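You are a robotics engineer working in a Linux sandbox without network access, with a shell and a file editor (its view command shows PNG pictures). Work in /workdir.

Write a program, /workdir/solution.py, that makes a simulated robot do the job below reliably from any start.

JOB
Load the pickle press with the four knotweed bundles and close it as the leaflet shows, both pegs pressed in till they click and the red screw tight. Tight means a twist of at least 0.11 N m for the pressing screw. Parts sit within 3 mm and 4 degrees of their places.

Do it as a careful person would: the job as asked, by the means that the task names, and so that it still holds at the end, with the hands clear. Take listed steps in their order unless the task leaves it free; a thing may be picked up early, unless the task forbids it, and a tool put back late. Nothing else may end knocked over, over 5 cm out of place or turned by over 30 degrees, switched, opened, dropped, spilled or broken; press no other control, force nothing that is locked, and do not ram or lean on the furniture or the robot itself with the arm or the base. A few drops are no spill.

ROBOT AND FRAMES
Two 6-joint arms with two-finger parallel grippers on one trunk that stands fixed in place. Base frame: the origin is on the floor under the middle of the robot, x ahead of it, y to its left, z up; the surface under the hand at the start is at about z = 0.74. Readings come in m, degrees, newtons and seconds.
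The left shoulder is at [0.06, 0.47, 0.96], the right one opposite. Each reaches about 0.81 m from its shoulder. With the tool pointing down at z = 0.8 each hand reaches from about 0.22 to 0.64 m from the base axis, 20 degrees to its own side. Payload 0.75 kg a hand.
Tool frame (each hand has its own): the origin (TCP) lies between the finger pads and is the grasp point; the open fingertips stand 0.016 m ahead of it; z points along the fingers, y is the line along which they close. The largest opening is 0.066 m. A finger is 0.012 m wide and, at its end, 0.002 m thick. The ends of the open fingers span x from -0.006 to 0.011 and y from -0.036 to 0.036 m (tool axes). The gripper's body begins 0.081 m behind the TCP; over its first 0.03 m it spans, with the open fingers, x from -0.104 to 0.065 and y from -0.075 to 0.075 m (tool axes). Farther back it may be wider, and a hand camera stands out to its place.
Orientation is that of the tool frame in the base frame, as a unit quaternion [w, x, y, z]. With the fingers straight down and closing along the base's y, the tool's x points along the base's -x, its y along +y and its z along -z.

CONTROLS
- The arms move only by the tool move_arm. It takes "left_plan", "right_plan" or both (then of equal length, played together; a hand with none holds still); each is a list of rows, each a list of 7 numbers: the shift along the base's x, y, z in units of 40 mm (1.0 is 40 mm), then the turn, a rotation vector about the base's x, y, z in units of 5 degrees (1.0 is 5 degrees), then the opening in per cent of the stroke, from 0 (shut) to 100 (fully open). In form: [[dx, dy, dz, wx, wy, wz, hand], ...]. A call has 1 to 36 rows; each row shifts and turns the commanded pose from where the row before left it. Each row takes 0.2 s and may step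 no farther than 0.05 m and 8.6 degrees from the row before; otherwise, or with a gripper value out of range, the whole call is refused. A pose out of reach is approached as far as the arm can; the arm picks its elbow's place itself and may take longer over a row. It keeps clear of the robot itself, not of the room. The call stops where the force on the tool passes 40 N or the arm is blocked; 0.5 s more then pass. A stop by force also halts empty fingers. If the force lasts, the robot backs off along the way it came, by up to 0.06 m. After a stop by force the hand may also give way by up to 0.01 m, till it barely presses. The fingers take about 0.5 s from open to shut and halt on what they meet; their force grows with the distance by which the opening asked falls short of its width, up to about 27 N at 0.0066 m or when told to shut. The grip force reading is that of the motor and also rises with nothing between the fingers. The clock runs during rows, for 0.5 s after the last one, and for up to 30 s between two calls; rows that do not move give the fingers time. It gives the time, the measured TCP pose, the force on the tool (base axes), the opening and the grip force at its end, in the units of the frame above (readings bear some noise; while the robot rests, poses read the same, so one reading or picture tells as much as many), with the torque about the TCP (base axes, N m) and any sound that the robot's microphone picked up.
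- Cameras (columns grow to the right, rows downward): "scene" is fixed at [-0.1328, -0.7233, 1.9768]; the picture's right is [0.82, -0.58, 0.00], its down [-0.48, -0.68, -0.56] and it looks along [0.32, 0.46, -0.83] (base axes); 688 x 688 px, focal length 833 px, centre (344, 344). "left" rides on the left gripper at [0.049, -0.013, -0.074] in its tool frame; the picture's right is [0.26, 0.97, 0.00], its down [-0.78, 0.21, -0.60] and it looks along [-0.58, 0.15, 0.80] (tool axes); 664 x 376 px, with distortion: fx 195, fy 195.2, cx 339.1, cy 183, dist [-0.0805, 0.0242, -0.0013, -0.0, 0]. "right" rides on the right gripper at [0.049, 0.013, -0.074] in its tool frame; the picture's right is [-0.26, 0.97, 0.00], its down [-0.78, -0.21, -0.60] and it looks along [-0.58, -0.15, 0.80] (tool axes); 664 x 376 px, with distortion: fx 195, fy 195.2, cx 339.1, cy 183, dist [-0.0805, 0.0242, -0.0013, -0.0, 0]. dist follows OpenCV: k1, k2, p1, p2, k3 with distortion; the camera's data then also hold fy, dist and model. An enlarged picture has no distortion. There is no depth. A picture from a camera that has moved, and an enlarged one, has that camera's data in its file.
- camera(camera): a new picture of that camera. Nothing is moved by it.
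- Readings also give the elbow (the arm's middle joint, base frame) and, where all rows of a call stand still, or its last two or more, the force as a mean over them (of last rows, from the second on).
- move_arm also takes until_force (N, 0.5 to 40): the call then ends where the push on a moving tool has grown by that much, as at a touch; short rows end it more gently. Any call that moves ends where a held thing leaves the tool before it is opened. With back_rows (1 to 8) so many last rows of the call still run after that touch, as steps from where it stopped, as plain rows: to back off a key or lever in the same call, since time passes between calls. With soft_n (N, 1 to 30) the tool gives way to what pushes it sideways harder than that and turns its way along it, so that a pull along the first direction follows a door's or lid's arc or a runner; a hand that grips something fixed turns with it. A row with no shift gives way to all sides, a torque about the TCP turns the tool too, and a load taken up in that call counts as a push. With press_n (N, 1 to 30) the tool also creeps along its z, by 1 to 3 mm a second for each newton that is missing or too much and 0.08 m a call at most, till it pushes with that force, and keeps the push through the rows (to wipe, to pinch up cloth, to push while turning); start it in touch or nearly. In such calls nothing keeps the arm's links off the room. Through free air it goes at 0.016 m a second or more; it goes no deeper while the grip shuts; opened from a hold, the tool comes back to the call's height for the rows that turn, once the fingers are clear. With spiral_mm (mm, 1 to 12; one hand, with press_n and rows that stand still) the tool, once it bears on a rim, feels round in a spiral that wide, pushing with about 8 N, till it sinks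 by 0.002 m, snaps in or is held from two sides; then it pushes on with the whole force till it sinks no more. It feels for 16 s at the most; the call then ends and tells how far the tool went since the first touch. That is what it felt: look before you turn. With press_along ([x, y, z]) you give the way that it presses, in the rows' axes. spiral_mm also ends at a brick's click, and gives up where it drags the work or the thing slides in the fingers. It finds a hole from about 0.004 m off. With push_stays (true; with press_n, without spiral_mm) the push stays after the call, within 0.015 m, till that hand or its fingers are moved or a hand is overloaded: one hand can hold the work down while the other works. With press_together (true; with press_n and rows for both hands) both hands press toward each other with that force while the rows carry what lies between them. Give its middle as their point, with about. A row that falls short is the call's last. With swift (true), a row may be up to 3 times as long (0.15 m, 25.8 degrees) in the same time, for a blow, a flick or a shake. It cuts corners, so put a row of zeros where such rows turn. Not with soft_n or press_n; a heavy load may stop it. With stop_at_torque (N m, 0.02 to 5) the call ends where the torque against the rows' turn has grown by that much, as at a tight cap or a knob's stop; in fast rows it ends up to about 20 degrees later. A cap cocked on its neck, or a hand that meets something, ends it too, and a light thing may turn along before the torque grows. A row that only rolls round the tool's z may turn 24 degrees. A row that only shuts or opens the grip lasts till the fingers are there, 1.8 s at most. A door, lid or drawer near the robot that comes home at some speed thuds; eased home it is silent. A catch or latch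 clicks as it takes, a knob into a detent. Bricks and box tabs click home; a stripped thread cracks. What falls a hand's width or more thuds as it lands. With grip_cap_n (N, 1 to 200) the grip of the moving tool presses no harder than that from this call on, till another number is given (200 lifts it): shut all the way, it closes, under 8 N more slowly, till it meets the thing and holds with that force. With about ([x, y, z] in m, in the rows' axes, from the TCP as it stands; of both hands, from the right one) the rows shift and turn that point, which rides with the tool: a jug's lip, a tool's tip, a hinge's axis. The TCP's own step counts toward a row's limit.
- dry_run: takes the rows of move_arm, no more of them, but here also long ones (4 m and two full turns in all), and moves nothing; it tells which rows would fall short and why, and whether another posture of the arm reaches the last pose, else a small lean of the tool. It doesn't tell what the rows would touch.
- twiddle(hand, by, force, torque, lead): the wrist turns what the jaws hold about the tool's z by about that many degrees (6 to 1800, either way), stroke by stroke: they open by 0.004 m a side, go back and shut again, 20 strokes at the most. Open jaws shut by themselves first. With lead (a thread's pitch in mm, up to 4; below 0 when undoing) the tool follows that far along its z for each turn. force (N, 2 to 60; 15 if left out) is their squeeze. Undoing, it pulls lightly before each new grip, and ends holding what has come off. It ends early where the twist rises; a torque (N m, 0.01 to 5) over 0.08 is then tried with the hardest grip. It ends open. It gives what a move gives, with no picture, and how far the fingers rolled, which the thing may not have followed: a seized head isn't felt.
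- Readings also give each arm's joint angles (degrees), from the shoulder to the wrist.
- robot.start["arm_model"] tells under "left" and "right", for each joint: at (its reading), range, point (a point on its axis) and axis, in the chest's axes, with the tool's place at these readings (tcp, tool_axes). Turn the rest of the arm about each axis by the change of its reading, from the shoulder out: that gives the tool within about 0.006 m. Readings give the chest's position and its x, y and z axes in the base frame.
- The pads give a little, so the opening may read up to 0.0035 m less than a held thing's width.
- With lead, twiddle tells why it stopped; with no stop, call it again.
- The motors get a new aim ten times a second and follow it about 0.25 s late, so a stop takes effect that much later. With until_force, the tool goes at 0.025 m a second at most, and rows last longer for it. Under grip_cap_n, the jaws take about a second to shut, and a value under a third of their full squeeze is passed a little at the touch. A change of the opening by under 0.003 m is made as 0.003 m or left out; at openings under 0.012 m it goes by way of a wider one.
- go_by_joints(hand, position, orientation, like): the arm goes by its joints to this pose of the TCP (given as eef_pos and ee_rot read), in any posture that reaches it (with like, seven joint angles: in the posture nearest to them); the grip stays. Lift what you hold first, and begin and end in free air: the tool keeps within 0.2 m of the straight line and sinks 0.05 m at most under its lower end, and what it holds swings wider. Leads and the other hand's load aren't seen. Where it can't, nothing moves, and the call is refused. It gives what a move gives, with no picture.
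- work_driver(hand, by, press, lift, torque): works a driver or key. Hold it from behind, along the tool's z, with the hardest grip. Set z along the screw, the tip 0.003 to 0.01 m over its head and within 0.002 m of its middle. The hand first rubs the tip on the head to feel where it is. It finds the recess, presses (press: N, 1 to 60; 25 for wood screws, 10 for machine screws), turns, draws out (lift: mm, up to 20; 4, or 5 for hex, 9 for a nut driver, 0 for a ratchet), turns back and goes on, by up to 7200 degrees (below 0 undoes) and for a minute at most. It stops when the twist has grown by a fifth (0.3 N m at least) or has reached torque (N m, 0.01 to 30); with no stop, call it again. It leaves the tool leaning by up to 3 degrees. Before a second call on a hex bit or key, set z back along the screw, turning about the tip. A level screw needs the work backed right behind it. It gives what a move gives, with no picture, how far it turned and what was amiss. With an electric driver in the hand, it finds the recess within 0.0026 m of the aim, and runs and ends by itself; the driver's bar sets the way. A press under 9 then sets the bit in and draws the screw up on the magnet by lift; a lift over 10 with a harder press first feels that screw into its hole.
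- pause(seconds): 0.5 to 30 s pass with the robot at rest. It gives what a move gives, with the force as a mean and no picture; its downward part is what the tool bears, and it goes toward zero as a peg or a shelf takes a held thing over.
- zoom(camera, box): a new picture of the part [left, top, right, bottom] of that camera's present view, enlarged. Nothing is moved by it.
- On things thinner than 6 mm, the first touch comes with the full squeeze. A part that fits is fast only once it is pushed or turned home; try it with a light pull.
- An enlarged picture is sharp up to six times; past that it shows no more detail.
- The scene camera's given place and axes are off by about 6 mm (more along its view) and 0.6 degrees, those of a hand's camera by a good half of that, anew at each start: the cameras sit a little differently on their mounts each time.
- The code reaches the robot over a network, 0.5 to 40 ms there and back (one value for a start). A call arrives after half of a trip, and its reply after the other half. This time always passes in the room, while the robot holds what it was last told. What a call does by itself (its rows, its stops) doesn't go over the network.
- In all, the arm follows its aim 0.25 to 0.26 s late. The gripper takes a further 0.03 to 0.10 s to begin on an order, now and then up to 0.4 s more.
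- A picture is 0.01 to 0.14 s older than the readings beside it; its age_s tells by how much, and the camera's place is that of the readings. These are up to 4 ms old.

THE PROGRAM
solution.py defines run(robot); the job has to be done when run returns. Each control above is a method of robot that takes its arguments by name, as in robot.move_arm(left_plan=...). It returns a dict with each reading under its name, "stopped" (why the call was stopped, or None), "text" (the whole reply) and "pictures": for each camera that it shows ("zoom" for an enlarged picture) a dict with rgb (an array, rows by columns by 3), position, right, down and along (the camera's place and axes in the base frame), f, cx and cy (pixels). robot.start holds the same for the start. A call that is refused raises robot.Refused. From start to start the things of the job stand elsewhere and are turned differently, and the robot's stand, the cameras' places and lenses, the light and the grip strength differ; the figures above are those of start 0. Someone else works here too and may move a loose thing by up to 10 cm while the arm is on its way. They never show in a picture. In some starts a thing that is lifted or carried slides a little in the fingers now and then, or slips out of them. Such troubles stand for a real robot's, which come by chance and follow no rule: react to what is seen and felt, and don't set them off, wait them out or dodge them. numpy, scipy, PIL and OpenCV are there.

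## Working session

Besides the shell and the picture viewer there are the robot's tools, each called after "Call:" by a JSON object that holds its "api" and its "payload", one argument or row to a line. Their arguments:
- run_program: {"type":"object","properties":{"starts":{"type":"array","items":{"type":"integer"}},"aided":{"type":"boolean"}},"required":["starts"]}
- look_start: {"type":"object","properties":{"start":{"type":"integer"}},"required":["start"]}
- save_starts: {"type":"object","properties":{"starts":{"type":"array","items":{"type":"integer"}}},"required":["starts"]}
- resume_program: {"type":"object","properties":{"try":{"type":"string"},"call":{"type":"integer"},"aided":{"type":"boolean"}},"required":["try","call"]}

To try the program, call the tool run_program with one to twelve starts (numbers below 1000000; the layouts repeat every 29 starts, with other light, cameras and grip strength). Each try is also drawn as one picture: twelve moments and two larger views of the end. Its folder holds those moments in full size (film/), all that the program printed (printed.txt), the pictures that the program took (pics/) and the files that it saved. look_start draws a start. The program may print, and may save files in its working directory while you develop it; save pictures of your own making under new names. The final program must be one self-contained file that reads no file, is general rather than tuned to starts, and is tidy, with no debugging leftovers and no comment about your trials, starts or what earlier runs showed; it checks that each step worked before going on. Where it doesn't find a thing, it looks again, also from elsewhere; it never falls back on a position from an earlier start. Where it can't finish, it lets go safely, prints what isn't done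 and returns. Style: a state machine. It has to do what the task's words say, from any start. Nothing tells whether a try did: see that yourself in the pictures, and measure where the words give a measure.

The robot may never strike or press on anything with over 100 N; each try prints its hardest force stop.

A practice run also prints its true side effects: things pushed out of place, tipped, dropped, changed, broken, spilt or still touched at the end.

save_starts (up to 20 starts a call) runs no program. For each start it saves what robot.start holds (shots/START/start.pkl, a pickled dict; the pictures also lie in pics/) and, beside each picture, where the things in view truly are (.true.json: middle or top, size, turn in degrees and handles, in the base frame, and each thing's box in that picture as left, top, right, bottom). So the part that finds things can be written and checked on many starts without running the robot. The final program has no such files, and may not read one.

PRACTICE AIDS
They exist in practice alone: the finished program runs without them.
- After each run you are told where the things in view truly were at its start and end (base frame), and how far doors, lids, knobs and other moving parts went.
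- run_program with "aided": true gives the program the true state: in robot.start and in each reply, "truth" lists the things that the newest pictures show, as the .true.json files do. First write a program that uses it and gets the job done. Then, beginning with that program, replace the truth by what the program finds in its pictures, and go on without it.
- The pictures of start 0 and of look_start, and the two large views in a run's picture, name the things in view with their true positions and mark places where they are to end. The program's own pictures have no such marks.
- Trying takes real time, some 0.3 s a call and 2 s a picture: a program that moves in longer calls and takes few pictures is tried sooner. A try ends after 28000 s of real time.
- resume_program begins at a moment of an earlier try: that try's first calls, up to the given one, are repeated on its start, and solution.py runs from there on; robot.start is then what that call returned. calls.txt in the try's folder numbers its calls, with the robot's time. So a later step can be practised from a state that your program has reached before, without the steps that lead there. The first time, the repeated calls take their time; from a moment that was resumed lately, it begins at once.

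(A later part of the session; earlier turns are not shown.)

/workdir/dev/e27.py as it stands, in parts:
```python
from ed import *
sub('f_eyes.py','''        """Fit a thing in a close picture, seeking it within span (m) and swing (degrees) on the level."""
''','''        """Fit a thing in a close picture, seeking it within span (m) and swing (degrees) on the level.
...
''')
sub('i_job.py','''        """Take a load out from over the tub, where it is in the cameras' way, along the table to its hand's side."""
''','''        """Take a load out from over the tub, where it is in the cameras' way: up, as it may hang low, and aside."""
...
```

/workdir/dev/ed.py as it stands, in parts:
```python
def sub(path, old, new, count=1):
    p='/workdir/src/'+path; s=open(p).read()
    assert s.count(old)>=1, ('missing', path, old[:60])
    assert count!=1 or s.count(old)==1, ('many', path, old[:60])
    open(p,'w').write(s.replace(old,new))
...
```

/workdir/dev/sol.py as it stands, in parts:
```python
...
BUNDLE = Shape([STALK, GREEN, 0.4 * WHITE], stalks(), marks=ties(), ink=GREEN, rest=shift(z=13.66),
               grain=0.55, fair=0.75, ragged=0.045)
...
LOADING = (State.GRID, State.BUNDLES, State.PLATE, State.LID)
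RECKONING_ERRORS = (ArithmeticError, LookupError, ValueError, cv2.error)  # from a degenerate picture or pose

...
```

Call:
{"api": "run_program", "payload": {
  "starts": [126,137,141,142,143,144,145,146,147,148,149,150],
  "aided": true
}}

```text
start 126: the program ran to its end; ended at 44 s after 36 calls; force stops 0; side effects: none; picture: runs/080_start126/film.png
truly, at the start (base frame, m): pickle press tub middle [0.458, -0.007, 0.773], turned -175.0 degrees; drain grid middle [0.461, 0.217, 0.761], turned -2.0 degrees; knotweed bundle middle [0.384, 0.342, 0.762], turned 0.0 degrees; knotweed bundle middle [0.438, 0.345, 0.762], turned -4.0 degrees; knotweed bundle middle [0.492, 0.339, 0.762], turned -1.0 degrees; knotweed bundle middle [0.611, 0.324, 0.754], turned -10.0 degrees; pressing plate middle [0.411, -0.163, 0.758], turned 4.0 degrees; pickle press lid middle [0.419, -0.283, 0.761], turned 4.0 degrees; locking peg middle [0.335, -0.518, 0.75], turned 83.0 degrees; locking peg middle [0.638, -0.266, 0.75], turned -149.0 degrees; pressing screw middle [0.411, -0.449, 0.753], turned 82.0 degrees; pickle press board middle [0.418, -0.267, 0.754], turned -86.0 degrees; knotweed bundle board middle [0.463, 0.279, 0.744], turned -92.0 degrees; pickle press leaflet middle [0.725, 0.01, 0.873], turned -90.0 degrees
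truly, at the end (base frame, m): pickle press tub middle [0.458, -0.007, 0.773], turned -175.0 degrees; drain grid middle [0.461, 0.217, 0.761], turned -2.0 degrees; knotweed bundle middle [0.384, 0.342, 0.762], turned 0.0 degrees; knotweed bundle middle [0.438, 0.345, 0.762], turned -4.0 degrees; knotweed bundle middle [0.492, 0.339, 0.762], turned -1.0 degrees; knotweed bundle middle [0.611, 0.324, 0.754], turned -10.0 degrees; pressing plate middle [0.411, -0.163, 0.758], turned 4.0 degrees; pickle press lid middle [0.419, -0.283, 0.761], turned 4.0 degrees; locking peg middle [0.335, -0.518, 0.75], turned 83.0 degrees; locking peg middle [0.638, -0.266, 0.75], turned -149.0 degrees; pressing screw middle [0.411, -0.449, 0.753], turned 82.0 degrees; pickle press board middle [0.418, -0.267, 0.754], turned -86.0 degrees
 return r
  File "/workdir/dev/sol.py", line 1310, in examine
    fit = self.measure(camera, thing, expected, prior + self.map.height_doubt(camera),
                       8 * MM + 0.13 * shape.radius, 20 if shape.radius < 0.06 else 4)
  File "/workdir/dev/sol.py", line 2914, in new
    r=old(self,*a,**k); after(self,r,*a,**k); return r
  File "/workdir/dev/sol.py", line 1162, in measure
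    reaches = [span] + [span / 2] * (shape is BUNDLE and span > 0.025)
                       ~~~~~~~~~~~^~~~~~~~~~~~~~~~~~~~~~~~~~~~~~~~~~~~
TypeError: can't multiply sequence by non-int of type 'numpy.bool'

start 137: the program ran to its end; ended at 49 s after 29 calls; force stops 0; side effects: none; picture: runs/080_start137/film.png
truly, at the start (base frame, m): pickle press tub middle [0.485, 0.041, 0.773], turned 144.0 degrees; drain grid middle [0.438, 0.232, 0.761], turned -16.0 degrees; knotweed bundle middle [0.358, 0.468, 0.76], turned 21.0 degrees; knotweed bundle middle [0.429, 0.395, 0.762], turned 1.0 degrees; knotweed bundle middle [0.483, 0.393, 0.762], turned 4.0 degrees; knotweed bundle middle [0.579, 0.432, 0.759], turned 40.0 degrees; pressing plate middle [0.46, -0.139, 0.758], turned 0.0 degrees; pickle press lid middle [0.46, -0.259, 0.761], turned 0.0 degrees; locking peg middle [0.575, -0.346, 0.758], turned 142.0 degrees; locking peg middle [0.612, -0.226, 0.75], turned 90.0 degrees; pressing screw middle [0.433, -0.467, 0.753], turned 175.0 degrees; pickle press board middle [0.46, -0.243, 0.754], turned -90.0 degrees; knotweed bundle board middle [0.46, 0.331, 0.744], turned -87.0 degrees
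truly, at the end (base frame, m): pickle press tub middle [0.485, 0.041, 0.773], turned 144.0 degrees; drain grid middle [0.438, 0.232, 0.761], turned -16.0 degrees; knotweed bundle middle [0.358, 0.468, 0.76], turned 21.0 degrees; knotweed bundle middle [0.429, 0.395, 0.762], turned 1.0 degrees; knotweed bundle middle [0.483, 0.393, 0.762], turned 4.0 degrees; knotweed bundle middle [0.579, 0.432, 0.759], turned 40.0 degrees; pressing plate middle [0.46, -0.139, 0.758], turned 0.0 degrees; pickle press lid middle [0.46, -0.259, 0.761], turned 0.0 degrees; locking peg middle [0.575, -0.346, 0.758], turned 142.0 degrees; locking peg middle [0.612, -0.226, 0.75], turned 90.0 degrees; pressing screw middle [0.433, -0.467, 0.753], turned 175.0 degrees; pickle press board middle [0.46, -0.243, 0.754], turned -90.0 degrees
 return r
  File "/workdir/dev/sol.py", line 1310, in examine
    fit = self.measure(camera, thing, expected, prior + self.map.height_doubt(camera),
                       8 * MM + 0.13 * shape.radius, 20 if shape.radius < 0.06 else 4)
  File "/workdir/dev/sol.py", line 2914, in new
    r=old(self,*a,**k); after(self,r,*a,**k); return r
  File "/workdir/dev/sol.py", line 1162, in measure
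    reaches = [span] + [span / 2] * (shape is BUNDLE and span > 0.025)
                       ~~~~~~~~~~~^~~~~~~~~~~~~~~~~~~~~~~~~~~~~~~~~~~~
TypeError: can't multiply sequence by non-int of type 'numpy.bool'

start 141: the program ran to its end; ended at 42 s after 26 calls; force stops 0; side effects: none; picture: runs/080_start141/film.png
truly, at the start (base frame, m): pickle press tub middle [0.4, 0.111, 0.773], turned -58.0 degrees; drain grid middle [0.41, 0.316, 0.761], turned 0.0 degrees; knotweed bundle middle [0.449, 0.577, 0.754], turned -84.0 degrees; knotweed bundle middle [0.369, 0.408, 0.762], turned 97.0 degrees; knotweed bundle middle [0.453, 0.435, 0.762], turned 5.0 degrees; knotweed bundle middle [0.558, 0.479, 0.758], turned -124.0 degrees; pressing plate middle [0.346, -0.083, 0.758], turned -1.0 degrees; pickle press lid middle [0.391, -0.204, 0.761], turned 0.0 degrees; locking peg middle [0.477, -0.323, 0.758], turned 95.0 degrees; locking peg middle [0.3, -0.385, 0.75], turned 168.0 degrees; pressing screw middle [0.655, -0.278, 0.753], turned 82.0 degrees; pickle press board middle [0.391, -0.188, 0.754], turned -90.0 degrees; knotweed bundle board middle [0.41, 0.378, 0.744], turned -90.0 degrees; pickle press leaflet middle [0.68, 0.09, 0.873], turned -93.0 degrees
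truly, at the end (base frame, m): pickle press tub middle [0.4, 0.111, 0.773], turned -58.0 degrees; drain grid middle [0.41, 0.316, 0.761], turned 0.0 degrees; knotweed bundle middle [0.449, 0.577, 0.754], turned -84.0 degrees; knotweed bundle middle [0.369, 0.408, 0.762], turned 97.0 degrees; knotweed bundle middle [0.453, 0.435, 0.762], turned 5.0 degrees; knotweed bundle middle [0.558, 0.479, 0.758], turned -124.0 degrees; pressing plate middle [0.346, -0.083, 0.758], turned -1.0 degrees; pickle press lid middle [0.391, -0.204, 0.761], turned 0.0 degrees; locking peg middle [0.477, -0.323, 0.758], turned 95.0 degrees; locking peg middle [0.3, -0.385, 0.75], turned 168.0 degrees; pressing screw middle [0.655, -0.278, 0.753], turned 82.0 degrees; pickle press board middle [0.391, -0.188, 0.754], turned -90.0 degrees; knotweed bundle board middle [0.41, 0.378, 0.744], turned -90.0 degrees
 return r
  File "/workdir/dev/sol.py", line 1310, in examine
    fit = self.measure(camera, thing, expected, prior + self.map.height_doubt(camera),
                       8 * MM + 0.13 * shape.radius, 20 if shape.radius < 0.06 else 4)
  File "/workdir/dev/sol.py", line 2914, in new
    r=old(self,*a,**k); after(self,r,*a,**k); return r
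  File "/workdir/dev/sol.py", line 1162, in measure
    reaches = [span] + [span / 2] * (shape is BUNDLE and span > 0.025)
                       ~~~~~~~~~~~^~~~~~~~~~~~~~~~~~~~~~~~~~~~~~~~~~~~
TypeError: can't multiply sequence by non-int of type 'numpy.bool'

start 142: the program ran to its end; ended at 44 s after 27 calls; force stops 0; side effects: none; picture: runs/080_start142/film.png
truly, at the start (base frame, m): pickle press tub middle [0.403, 0.098, 0.773], turned 1.0 degrees; drain grid middle [0.388, 0.262, 0.761], turned -37.0 degrees; knotweed bundle middle [0.338, 0.438, 0.762], turned 2.0 degrees; knotweed bundle middle [0.392, 0.443, 0.762], turned -2.0 degrees; knotweed bundle middle [0.446, 0.438, 0.762], turned 1.0 degrees; knotweed bundle middle [0.552, 0.509, 0.754], turned 37.0 degrees; pressing plate middle [0.388, -0.089, 0.758], turned -1.0 degrees; pickle press lid middle [0.386, -0.209, 0.761], turned -1.0 degrees; locking peg middle [0.562, -0.251, 0.75], turned 54.0 degrees; locking peg middle [0.614, -0.155, 0.75], turned 168.0 degrees; pressing screw middle [0.421, -0.432, 0.753], turned -166.0 degrees; pickle press board middle [0.386, -0.193, 0.754], turned -91.0 degrees; knotweed bundle board middle [0.419, 0.378, 0.744], turned -90.0 degrees; pickle press leaflet middle [0.681, 0.105, 0.873], turned -95.0 degrees
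truly, at the end (base frame, m): pickle press tub middle [0.403, 0.098, 0.773], turned 1.0 degrees; drain grid middle [0.388, 0.262, 0.761], turned -37.0 degrees; knotweed bundle middle [0.338, 0.438, 0.762], turned 2.0 degrees; knotweed bundle middle [0.392, 0.443, 0.762], turned -2.0 degrees; knotweed bundle middle [0.446, 0.438, 0.762], turned 1.0 degrees; knotweed bundle middle [0.552, 0.509, 0.754], turned 37.0 degrees; pressing plate middle [0.388, -0.089, 0.758], turned -1.0 degrees; pickle press lid middle [0.386, -0.209, 0.761], turned -1.0 degrees; locking peg middle [0.562, -0.251, 0.75], turned 54.0 degrees; locking peg middle [0.614, -0.155, 0.75], turned 168.0 degrees; pressing screw middle [0.421, -0.432, 0.753], turned -166.0 degrees; pickle press board middle [0.386, -0.193, 0.754], turned -91.0 degrees; knotweed bundle board middle [0.419, 0.378, 0.744], turned -90.0 degrees
 return r
  File "/workdir/dev/sol.py", line 1310, in examine
    fit = self.measure(camera, thing, expected, prior + self.map.height_doubt(camera),
                       8 * MM + 0.13 * shape.radius, 20 if shape.radius < 0.06 else 4)
  File "/workdir/dev/sol.py", line 2914, in new
    r=old(self,*a,**k); after(self,r,*a,**k); return r
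  File "/workdir/dev/sol.py", line 1162, in measure
    reaches = [span] + [span / 2] * (shape is BUNDLE and span > 0.025)
                       ~~~~~~~~~~~^~~~~~~~~~~~~~~~~~~~~~~~~~~~~~~~~~~~
TypeError: can't multiply sequence by non-int of type 'numpy.bool'

start 143: the program ran to its end; ended at 47 s after 44 calls; force stops 0; side effects: none; picture: runs/080_start143/film.png
truly, at the start (base frame, m): pickle press tub middle [0.419, 0.112, 0.773], turned -95.0 degrees; drain grid middle [0.484, 0.292, 0.761], turned 178.0 degrees; knotweed bundle middle [0.322, 0.514, 0.76], turned -168.0 degrees; knotweed bundle middle [0.383, 0.443, 0.762], turned -2.0 degrees; knotweed bundle middle [0.437, 0.439, 0.762], turned 1.0 degrees; knotweed bundle middle [0.64, 0.524, 0.754], turned 68.0 degrees; pressing plate middle [0.372, -0.08, 0.758], turned 2.0 degrees; pickle press lid middle [0.376, -0.2, 0.761], turned 2.0 degrees; locking peg middle [0.492, -0.421, 0.75], turned -23.0 degrees; locking peg middle [0.668, -0.151, 0.75], turned -125.0 degrees; pressing screw middle [0.326, -0.424, 0.753], turned 119.0 degrees; pickle press board middle [0.375, -0.184, 0.754], turned -88.0 degrees; knotweed bundle board middle [0.41, 0.378, 0.744], turned -90.0 degrees; pickle press leaflet middle [0.681, 0.153, 0.873], turned -90.0 degrees
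truly, at the end (base frame, m): pickle press tub middle [0.419, 0.112, 0.773], turned -95.0 degrees; drain grid middle [0.484, 0.292, 0.761], turned 178.0 degrees; knotweed bundle middle [0.322, 0.514, 0.76], turned -168.0 degrees; knotweed bundle middle [0.383, 0.443, 0.762], turned -2.0 degrees; knotweed bundle middle [0.437, 0.439, 0.762], turned 1.0 degrees; knotweed bundle middle [0.64, 0.524, 0.754], turned 68.0 degrees; pressing plate middle [0.372, -0.08, 0.758], turned 2.0 degrees; pickle press lid middle [0.376, -0.2, 0.761], turned 2.0 degrees; locking peg middle [0.492, -0.421, 0.75], turned -23.0 degrees; locking peg middle [0.668, -0.151, 0.75], turned -125.0 degrees; pressing screw middle [0.326, -0.424, 0.753], turned 119.0 degrees; pickle press board middle [0.375, -0.184, 0.754], turned -88.0 degrees; knotweed bundle board middle [0.41, 0.378, 0.744], turned -90.0 degrees
 return r
  File "/workdir/dev/sol.py", line 1310, in examine
    fit = self.measure(camera, thing, expected, prior + self.map.height_doubt(camera),
                       8 * MM + 0.13 * shape.radius, 20 if shape.radius < 0.06 else 4)
  File "/workdir/dev/sol.py", line 2914, in new
    r=old(self,*a,**k); after(self,r,*a,**k); return r
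  File "/workdir/dev/sol.py", line 1162, in measure
    reaches = [span] + [span / 2] * (shape is BUNDLE and span > 0.025)
                       ~~~~~~~~~~~^~~~~~~~~~~~~~~~~~~~~~~~~~~~~~~~~~~~
TypeError: can't multiply sequence by non-int of type 'numpy.bool'

start 144: the program ran to its end; ended at 43 s after 31 calls; force stops 0; side effects: none; picture: runs/080_start144/film.png
truly, at the start (base frame, m): pickle press tub middle [0.472, 0.084, 0.773], turned 177.0 degrees; drain grid middle [0.475, 0.267, 0.761], turned 0.0 degrees; knotweed bundle middle [0.394, 0.389, 0.762], turned 2.0 degrees; knotweed bundle middle [0.448, 0.394, 0.762], turned -2.0 degrees; knotweed bundle middle [0.502, 0.39, 0.762], turned 1.0 degrees; knotweed bundle middle [0.598, 0.371, 0.76], turned -73.0 degrees; pressing plate middle [0.524, -0.464, 0.755], turned 41.0 degrees; pickle press lid middle [0.46, -0.259, 0.761], turned 0.0 degrees; locking peg middle [0.56, -0.014, 0.75], turned -78.0 degrees; locking peg middle [0.622, -0.313, 0.75], turned -31.0 degrees; pressing screw middle [0.319, -0.46, 0.753], turned 51.0 degrees; knotweed bundle board middle [0.475, 0.329, 0.744], turned -90.0 degrees; pickle press board middle [0.46, -0.243, 0.754], turned -90.0 degrees
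truly, at the end (base frame, m): pickle press tub middle [0.472, 0.084, 0.773], turned 177.0 degrees; drain grid middle [0.475, 0.267, 0.761], turned 0.0 degrees; knotweed bundle middle [0.394, 0.389, 0.762], turned 2.0 degrees; knotweed bundle middle [0.448, 0.394, 0.762], turned -2.0 degrees; knotweed bundle middle [0.502, 0.39, 0.762], turned 1.0 degrees; knotweed bundle middle [0.598, 0.371, 0.76], turned -73.0 degrees; pressing plate middle [0.524, -0.464, 0.755], turned 41.0 degrees; pickle press lid middle [0.46, -0.259, 0.761], turned 0.0 degrees; locking peg middle [0.56, -0.014, 0.75], turned -78.0 degrees; locking peg middle [0.622, -0.313, 0.75], turned -31.0 degrees; pressing screw middle [0.319, -0.46, 0.753], turned 51.0 degrees
 return r
  File "/workdir/dev/sol.py", line 1310, in examine
    fit = self.measure(camera, thing, expected, prior + self.map.height_doubt(camera),
                       8 * MM + 0.13 * shape.radius, 20 if shape.radius < 0.06 else 4)
  File "/workdir/dev/sol.py", line 2914, in new
    r=old(self,*a,**k); after(self,r,*a,**k); return r
  File "/workdir/dev/sol.py", line 1162, in measure
    reaches = [span] + [span / 2] * (shape is BUNDLE and span > 0.025)
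                       ~~~~~~~~~~~^~~~~~~~~~~~~~~~~~~~~~~~~~~~~~~~~~~~
TypeError: can't multiply sequence by non-int of type 'numpy.bool'

start 145: the program ran to its end; ended at 45 s after 33 calls; force stops 0; side effects: none; picture: runs/080_start145/film.png
truly, at the start (base frame, m): pickle press tub middle [0.45, 0.019, 0.773], turned -97.0 degrees; drain grid middle [0.41, 0.216, 0.761], turned 0.0 degrees; knotweed bundle middle [0.353, 0.436, 0.754], turned 104.0 degrees; knotweed bundle middle [0.383, 0.343, 0.762], turned -2.0 degrees; knotweed bundle middle [0.437, 0.339, 0.762], turned 1.0 degrees; knotweed bundle middle [0.602, 0.385, 0.754], turned -86.0 degrees; pressing plate middle [0.424, -0.165, 0.758], turned 1.0 degrees; pickle press lid middle [0.394, -0.314, 0.761], turned 1.0 degrees; locking peg middle [0.408, -0.535, 0.75], turned -67.0 degrees; locking peg middle [0.577, -0.457, 0.75], turned 62.0 degrees; pressing screw middle [0.674, -0.298, 0.753], turned 145.0 degrees; knotweed bundle board middle [0.41, 0.278, 0.744], turned -90.0 degrees; pickle press board middle [0.394, -0.298, 0.754], turned -89.0 degrees; pickle press leaflet middle [0.677, -0.011, 0.873], turned -87.0 degrees
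truly, at the end (base frame, m): pickle press tub middle [0.45, 0.019, 0.773], turned -97.0 degrees; drain grid middle [0.41, 0.216, 0.761], turned 0.0 degrees; knotweed bundle middle [0.353, 0.436, 0.754], turned 104.0 degrees; knotweed bundle middle [0.383, 0.343, 0.762], turned -2.0 degrees; knotweed bundle middle [0.437, 0.339, 0.762], turned 1.0 degrees; knotweed bundle middle [0.602, 0.385, 0.754], turned -86.0 degrees; pressing plate middle [0.424, -0.165, 0.758], turned 1.0 degrees; pickle press lid middle [0.394, -0.314, 0.761], turned 1.0 degrees; locking peg middle [0.408, -0.535, 0.75], turned -67.0 degrees; locking peg middle [0.577, -0.457, 0.75], turned 62.0 degrees; pressing screw middle [0.674, -0.298, 0.753], turned 145.0 degrees; pickle press board middle [0.394, -0.298, 0.754], turned -89.0 degrees; knotweed bundle board middle [0.41, 0.278, 0.744], turned -90.0 degrees
 return r
  File "/workdir/dev/sol.py", line 1310, in examine
    fit = self.measure(camera, thing, expected, prior + self.map.height_doubt(camera),
                       8 * MM + 0.13 * shape.radius, 20 if shape.radius < 0.06 else 4)
  File "/workdir/dev/sol.py", line 2914, in new
    r=old(self,*a,**k); after(self,r,*a,**k); return r
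  File "/workdir/dev/sol.py", line 1162, in measure
    reaches = [span] + [span / 2] * (shape is BUNDLE and span > 0.025)
                       ~~~~~~~~~~~^~~~~~~~~~~~~~~~~~~~~~~~~~~~~~~~~~~~
TypeError: can't multiply sequence by non-int of type 'numpy.bool'

start 146: the program ran to its end; ended at 49 s after 47 calls; force stops 0; side effects: none; picture: runs/080_start146/film.png
truly, at the start (base frame, m): pickle press tub middle [0.404, -0.026, 0.773], turned -180.0 degrees; drain grid middle [0.378, 0.15, 0.76], turned 117.0 degrees; knotweed bundle middle [0.518, 0.332, 0.759], turned -79.0 degrees; knotweed bundle middle [0.363, 0.35, 0.762], turned 0.0 degrees; knotweed bundle middle [0.417, 0.347, 0.762], turned 3.0 degrees; knotweed bundle middle [0.547, 0.179, 0.754], turned -165.0 degrees; pressing plate middle [0.41, -0.189, 0.758], turned 0.0 degrees; pickle press lid middle [0.41, -0.309, 0.761], turned 0.0 degrees; locking peg middle [0.622, -0.484, 0.75], turned 127.0 degrees; locking peg middle [0.477, -0.515, 0.75], turned 159.0 degrees; pressing screw middle [0.449, -0.441, 0.761], turned -88.0 degrees; pickle press board middle [0.41, -0.293, 0.754], turned -90.0 degrees; knotweed bundle board middle [0.392, 0.286, 0.744], turned -88.0 degrees; pickle press leaflet middle [0.682, 0.005, 0.873], turned -84.0 degrees
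truly, at the end (base frame, m): pickle press tub middle [0.404, -0.026, 0.773], turned -180.0 degrees; drain grid middle [0.378, 0.15, 0.76], turned 117.0 degrees; knotweed bundle middle [0.518, 0.332, 0.759], turned -79.0 degrees; knotweed bundle middle [0.363, 0.35, 0.762], turned 0.0 degrees; knotweed bundle middle [0.417, 0.347, 0.762], turned 3.0 degrees; knotweed bundle middle [0.547, 0.179, 0.754], turned -165.0 degrees; pressing plate middle [0.41, -0.189, 0.758], turned 0.0 degrees; pickle press lid middle [0.41, -0.309, 0.761], turned 0.0 degrees; locking peg middle [0.622, -0.484, 0.75], turned 127.0 degrees; locking peg middle [0.477, -0.515, 0.75], turned 159.0 degrees; pressing screw middle [0.449, -0.441, 0.761], turned -88.0 degrees; knotweed bundle board middle [0.392, 0.286, 0.744], turned -88.0 degrees; pickle press board middle [0.41, -0.293, 0.754], turned -90.0 degrees
 return r
  File "/workdir/dev/sol.py", line 1310, in examine
    fit = self.measure(camera, thing, expected, prior + self.map.height_doubt(camera),
                       8 * MM + 0.13 * shape.radius, 20 if shape.radius < 0.06 else 4)
  File "/workdir/dev/sol.py", line 2914, in new
    r=old(self,*a,**k); after(self,r,*a,**k); return r
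  File "/workdir/dev/sol.py", line 1162, in measure
    reaches = [span] + [span / 2] * (shape is BUNDLE and span > 0.025)
                       ~~~~~~~~~~~^~~~~~~~~~~~~~~~~~~~~~~~~~~~~~~~~~~~
TypeError: can't multiply sequence by non-int of type 'numpy.bool'

start 147: the program ran to its end; ended at 54 s after 34 calls; force stops 0; side effects: none; picture: runs/080_start147/film.png
truly, at the start (base frame, m): pickle press tub middle [0.407, 0.12, 0.773], turned -167.0 degrees; drain grid middle [0.401, 0.317, 0.761], turned -3.0 degrees; knotweed bundle middle [0.265, 0.496, 0.754], turned -4.0 degrees; knotweed bundle middle [0.381, 0.446, 0.762], turned -5.0 degrees; knotweed bundle middle [0.434, 0.439, 0.762], turned -2.0 degrees; knotweed bundle middle [0.499, 0.471, 0.762], turned -31.0 degrees; pressing plate middle [0.368, -0.062, 0.758], turned 6.0 degrees; pickle press lid middle [0.381, -0.181, 0.761], turned 6.0 degrees; locking peg middle [0.324, -0.315, 0.758], turned 15.0 degrees; locking peg middle [0.483, -0.433, 0.75], turned -67.0 degrees; pressing screw middle [0.337, -0.394, 0.753], turned 48.0 degrees; pickle press board middle [0.379, -0.165, 0.754], turned -84.0 degrees; knotweed bundle board middle [0.404, 0.379, 0.744], turned -93.0 degrees; pickle press leaflet middle [0.682, 0.163, 0.873], turned -92.0 degrees
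truly, at the end (base frame, m): pickle press tub middle [0.407, 0.12, 0.773], turned -167.0 degrees; drain grid middle [0.401, 0.317, 0.761], turned -3.0 degrees; knotweed bundle middle [0.265, 0.496, 0.754], turned -4.0 degrees; knotweed bundle middle [0.381, 0.446, 0.762], turned -5.0 degrees; knotweed bundle middle [0.434, 0.439, 0.762], turned -2.0 degrees; knotweed bundle middle [0.499, 0.471, 0.762], turned -31.0 degrees; pressing plate middle [0.368, -0.062, 0.758], turned 6.0 degrees; pickle press lid middle [0.381, -0.181, 0.761], turned 6.0 degrees; locking peg middle [0.324, -0.315, 0.758], turned 15.0 degrees; locking peg middle [0.483, -0.433, 0.75], turned -67.0 degrees; pressing screw middle [0.337, -0.394, 0.753], turned 48.0 degrees; pickle press board middle [0.379, -0.165, 0.754], turned -84.0 degrees; knotweed bundle board middle [0.404, 0.379, 0.744], turned -93.0 degrees
 return r
  File "/workdir/dev/sol.py", line 1310, in examine
    fit = self.measure(camera, thing, expected, prior + self.map.height_doubt(camera),
                       8 * MM + 0.13 * shape.radius, 20 if shape.radius < 0.06 else 4)
  File "/workdir/dev/sol.py", line 2914, in new
    r=old(self,*a,**k); after(self,r,*a,**k); return r
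  File "/workdir/dev/sol.py", line 1162, in measure
    reaches = [span] + [span / 2] * (shape is BUNDLE and span > 0.025)
                       ~~~~~~~~~~~^~~~~~~~~~~~~~~~~~~~~~~~~~~~~~~~~~~~
TypeError: can't multiply sequence by non-int of type 'numpy.bool'

start 148: the program ran to its end; ended at 43 s after 33 calls; force stops 0; side effects: none; picture: runs/080_start148/film.png
truly, at the start (base frame, m): pickle press tub middle [0.464, 0.107, 0.773], turned 6.0 degrees; drain grid middle [0.47, 0.318, 0.761], turned -94.0 degrees; knotweed bundle middle [0.329, 0.24, 0.754], turned 157.0 degrees; knotweed bundle middle [0.433, 0.493, 0.762], turned -2.0 degrees; knotweed bundle middle [0.487, 0.489, 0.762], turned 1.0 degrees; knotweed bundle middle [0.587, 0.434, 0.759], turned 66.0 degrees; pressing plate middle [0.476, -0.034, 0.758], turned 2.0 degrees; pickle press lid middle [0.479, -0.154, 0.761], turned 2.0 degrees; locking peg middle [0.318, -0.257, 0.75], turned 142.0 degrees; locking peg middle [0.488, -0.246, 0.758], turned -48.0 degrees; pressing screw middle [0.599, -0.35, 0.753], turned 112.0 degrees; pickle press board middle [0.479, -0.138, 0.754], turned -88.0 degrees; knotweed bundle board middle [0.46, 0.428, 0.744], turned -90.0 degrees
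truly, at the end (base frame, m): pickle press tub middle [0.464, 0.107, 0.773], turned 6.0 degrees; drain grid middle [0.47, 0.318, 0.761], turned -94.0 degrees; knotweed bundle middle [0.329, 0.24, 0.754], turned 157.0 degrees; knotweed bundle middle [0.433, 0.493, 0.762], turned -2.0 degrees; knotweed bundle middle [0.487, 0.489, 0.762], turned 1.0 degrees; knotweed bundle middle [0.587, 0.434, 0.759], turned 66.0 degrees; pressing plate middle [0.476, -0.034, 0.758], turned 2.0 degrees; pickle press lid middle [0.479, -0.154, 0.761], turned 2.0 degrees; locking peg middle [0.318, -0.257, 0.75], turned 142.0 degrees; locking peg middle [0.488, -0.246, 0.758], turned -48.0 degrees; pressing screw middle [0.599, -0.35, 0.753], turned 112.0 degrees
 return r
  File "/workdir/dev/sol.py", line 1310, in examine
    fit = self.measure(camera, thing, expected, prior + self.map.height_doubt(camera),
                       8 * MM + 0.13 * shape.radius, 20 if shape.radius < 0.06 else 4)
  File "/workdir/dev/sol.py", line 2914, in new
    r=old(self,*a,**k); after(self,r,*a,**k); return r
  File "/workdir/dev/sol.py", line 1162, in measure
    reaches = [span] + [span / 2] * (shape is BUNDLE and span > 0.025)
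                       ~~~~~~~~~~~^~~~~~~~~~~~~~~~~~~~~~~~~~~~~~~~~~~~
TypeError: can't multiply sequence by non-int of type 'numpy.bool'

start 149: the program ran to its end; ended at 42 s after 31 calls; force stops 0; side effects: none; picture: runs/080_start149/film.png
truly, at the start (base frame, m): pickle press tub middle [0.409, 0.067, 0.773], turned -143.0 degrees; drain grid middle [0.391, 0.267, 0.761], turned 0.0 degrees; knotweed bundle middle [0.306, 0.415, 0.762], turned 11.0 degrees; knotweed bundle middle [0.364, 0.394, 0.762], turned -2.0 degrees; knotweed bundle middle [0.418, 0.39, 0.762], turned 1.0 degrees; knotweed bundle middle [0.507, 0.439, 0.761], turned 131.0 degrees; pressing plate middle [0.368, -0.116, 0.758], turned 2.0 degrees; pickle press lid middle [0.387, -0.248, 0.761], turned 3.0 degrees; locking peg middle [0.348, -0.361, 0.758], turned -87.0 degrees; locking peg middle [0.539, -0.077, 0.75], turned -104.0 degrees; pressing screw middle [0.337, -0.459, 0.753], turned 33.0 degrees; pickle press board middle [0.386, -0.232, 0.754], turned -87.0 degrees; knotweed bundle board middle [0.391, 0.329, 0.744], turned -90.0 degrees; pickle press leaflet middle [0.679, 0.041, 0.873], turned -89.0 degrees
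truly, at the end (base frame, m): pickle press tub middle [0.409, 0.067, 0.773], turned -143.0 degrees; drain grid middle [0.391, 0.267, 0.761], turned 0.0 degrees; knotweed bundle middle [0.306, 0.415, 0.762], turned 11.0 degrees; knotweed bundle middle [0.364, 0.394, 0.762], turned -2.0 degrees; knotweed bundle middle [0.418, 0.39, 0.762], turned 1.0 degrees; knotweed bundle middle [0.507, 0.439, 0.761], turned 131.0 degrees; pressing plate middle [0.368, -0.116, 0.758], turned 2.0 degrees; pickle press lid middle [0.387, -0.248, 0.761], turned 3.0 degrees; locking peg middle [0.348, -0.361, 0.758], turned -87.0 degrees; locking peg middle [0.539, -0.077, 0.75], turned -104.0 degrees; pressing screw middle [0.337, -0.459, 0.753], turned 33.0 degrees; pickle press board middle [0.386, -0.232, 0.754], turned -87.0 degrees; knotweed bundle board middle [0.391, 0.329, 0.744], turned -90.0 degrees
 return r
  File "/workdir/dev/sol.py", line 1310, in examine
    fit = self.measure(camera, thing, expected, prior + self.map.height_doubt(camera),
                       8 * MM + 0.13 * shape.radius, 20 if shape.radius < 0.06 else 4)
  File "/workdir/dev/sol.py", line 2914, in new
    r=old(self,*a,**k); after(self,r,*a,**k); return r
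  File "/workdir/dev/sol.py", line 1162, in measure
    reaches = [span] + [span / 2] * (shape is BUNDLE and span > 0.025)
                       ~~~~~~~~~~~^~~~~~~~~~~~~~~~~~~~~~~~~~~~~~~~~~~~
TypeError: can't multiply sequence by non-int of type 'numpy.bool'

start 150: the program ran to its end; ended at 47 s after 39 calls; force stops 0; side effects: none; picture: runs/080_start150/film.png
truly, at the start (base frame, m): pickle press tub middle [0.488, 0.009, 0.773], turned -4.0 degrees; drain grid middle [0.446, 0.193, 0.76], turned 101.0 degrees; knotweed bundle middle [0.396, 0.39, 0.762], turned 5.0 degrees; knotweed bundle middle [0.45, 0.397, 0.762], turned 1.0 degrees; knotweed bundle middle [0.504, 0.396, 0.762], turned 4.0 degrees; knotweed bundle middle [0.598, 0.422, 0.76], turned -70.0 degrees; pressing plate middle [0.425, -0.126, 0.758], turned 177.0 degrees; pickle press lid middle [0.46, -0.25, 0.761], turned -3.0 degrees; locking peg middle [0.565, -0.44, 0.75], turned -51.0 degrees; locking peg middle [0.308, -0.437, 0.75], turned 96.0 degrees; pressing screw middle [0.632, -0.376, 0.753], turned 113.0 degrees; pickle press board middle [0.461, -0.234, 0.754], turned -93.0 degrees; knotweed bundle board middle [0.48, 0.334, 0.744], turned -87.0 degrees; pickle press leaflet middle [0.729, 0.012, 0.873], turned -86.0 degrees
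truly, at the end (base frame, m): pickle press tub middle [0.488, 0.009, 0.773], turned -4.0 degrees; drain grid middle [0.446, 0.193, 0.76], turned 101.0 degrees; knotweed bundle middle [0.396, 0.39, 0.762], turned 5.0 degrees; knotweed bundle middle [0.45, 0.397, 0.762], turned 1.0 degrees; knotweed bundle middle [0.504, 0.396, 0.762], turned 4.0 degrees; knotweed bundle middle [0.598, 0.422, 0.76], turned -70.0 degrees; pressing plate middle [0.425, -0.126, 0.758], turned 177.0 degrees; pickle press lid middle [0.46, -0.25, 0.761], turned -3.0 degrees; locking peg middle [0.565, -0.44, 0.75], turned -51.0 degrees; locking peg middle [0.308, -0.437, 0.75], turned 96.0 degrees; pressing screw middle [0.632, -0.376, 0.753], turned 113.0 degrees; pickle press board middle [0.461, -0.234, 0.754], turned -93.0 degrees
 return r
  File "/workdir/dev/sol.py", line 1310, in examine
    fit = self.measure(camera, thing, expected, prior + self.map.height_doubt(camera),
                       8 * MM + 0.13 * shape.radius, 20 if shape.radius < 0.06 else 4)
  File "/workdir/dev/sol.py", line 2914, in new
    r=old(self,*a,**k); after(self,r,*a,**k); return r
  File "/workdir/dev/sol.py", line 1162, in measure
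    reaches = [span] + [span / 2] * (shape is BUNDLE and span > 0.025)
                       ~~~~~~~~~~~^~~~~~~~~~~~~~~~~~~~~~~~~~~~~~~~~~~~
TypeError: can't multiply sequence by non-int of type 'numpy.bool'
```

```bash
cd /workdir; cat > dev/e28.py <<'E'
from ed import *
sub('f_eyes.py','''        reaches = [span] + [span / 2] * (shape is BUNDLE and span > 0.025)
''','''        reaches = (span, span / 2) if shape is BUNDLE and span > 0.025 else (span,)
''')
sub('i_job.py','''RECKONING_ERRORS = (ArithmeticError, LookupError, ValueError, cv2.error)  # from a degenerate picture or pose''',
'''RECKONING_ERRORS = (ArithmeticError, LookupError, TypeError, ValueError, cv2.error)  # from a degenerate view or pose''')
E
cd dev; python3 e28.py; cd ..; python3 dev/build.py; grep -n -E "\] \* \(|\] \* [a-z]+|\) \* \(" src/*.py | grep -v "^src/a_" | cut -c1-190; python3 -m pyflakes dev/sol.py 2>&1 | head -5
```

```text
src/b_shapes.py:119:        for y, half in [(-30.5, 11.5), (30.5, 11.5)] + [(0, 13)] * int(abs(x) > 15):
src/c_vision.py:12:    return a[..., 0] * b[..., 1] - a[..., 1] * b[..., 0]
src/c_vision.py:96:        return corners[i] + share[:, None] * (ends[i] - corners[i]), unit(steps[i, ::-1] * [1, -1])
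src/c_vision.py:133:        line = self.pixels(seen)[:, None] + steps[None, :, None] * normals[:, None]
src/c_vision.py:182:            trust = np.clip(strengths / 0.12, 0, 1) * (strengths > self.FAINT)
src/d_arm.py:50:        hinge = np.cos(roll)[..., None] * left + np.sin(roll)[..., None] * above
src/d_arm.py:178:            self.trim = np.clip(self.trim + (self.goal - self.posture) * (0.6 if attempt else 0.8), -1.2, 1.2)
src/e_map.py:223:        flaws[:3, :3] += np.outer(ray, ray) * (0.003 + 0.4 * MM / thing.shape.radius + ragged) ** 2
src/f_eyes.py:73:        twists[..., :3] = (twists[..., :3] @ ray)[..., None] * ray
src/f_eyes.py:105:            groups = [poses, [at]] + [[raised(tipped, -14) for tipped in poses]] * (shape is BUNDLE)
src/f_eyes.py:242:        for level, flip in [(False, 0)] + [(True, 180)] * (shape is PRESS_BOARD):
src/f_eyes.py:320:        tilts = [(X, 0), (X, 20), (X, -20), (X, 45), (X, -45), (Y, 20), (Y, -20)] + [(X, 90)] * (shape in (PEG, SCREW))
src/i_job.py:339:            press = Room([(TUB, home)] + [(GRID, home @ GRID_SEAT.at)] * (thing.shape is BUNDLE))
src/i_job.py:411:                within = self.bundle_tolerance() * (0.6 if bundle in self.crooked else 1)
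python3.13: No module named pyflakes
```

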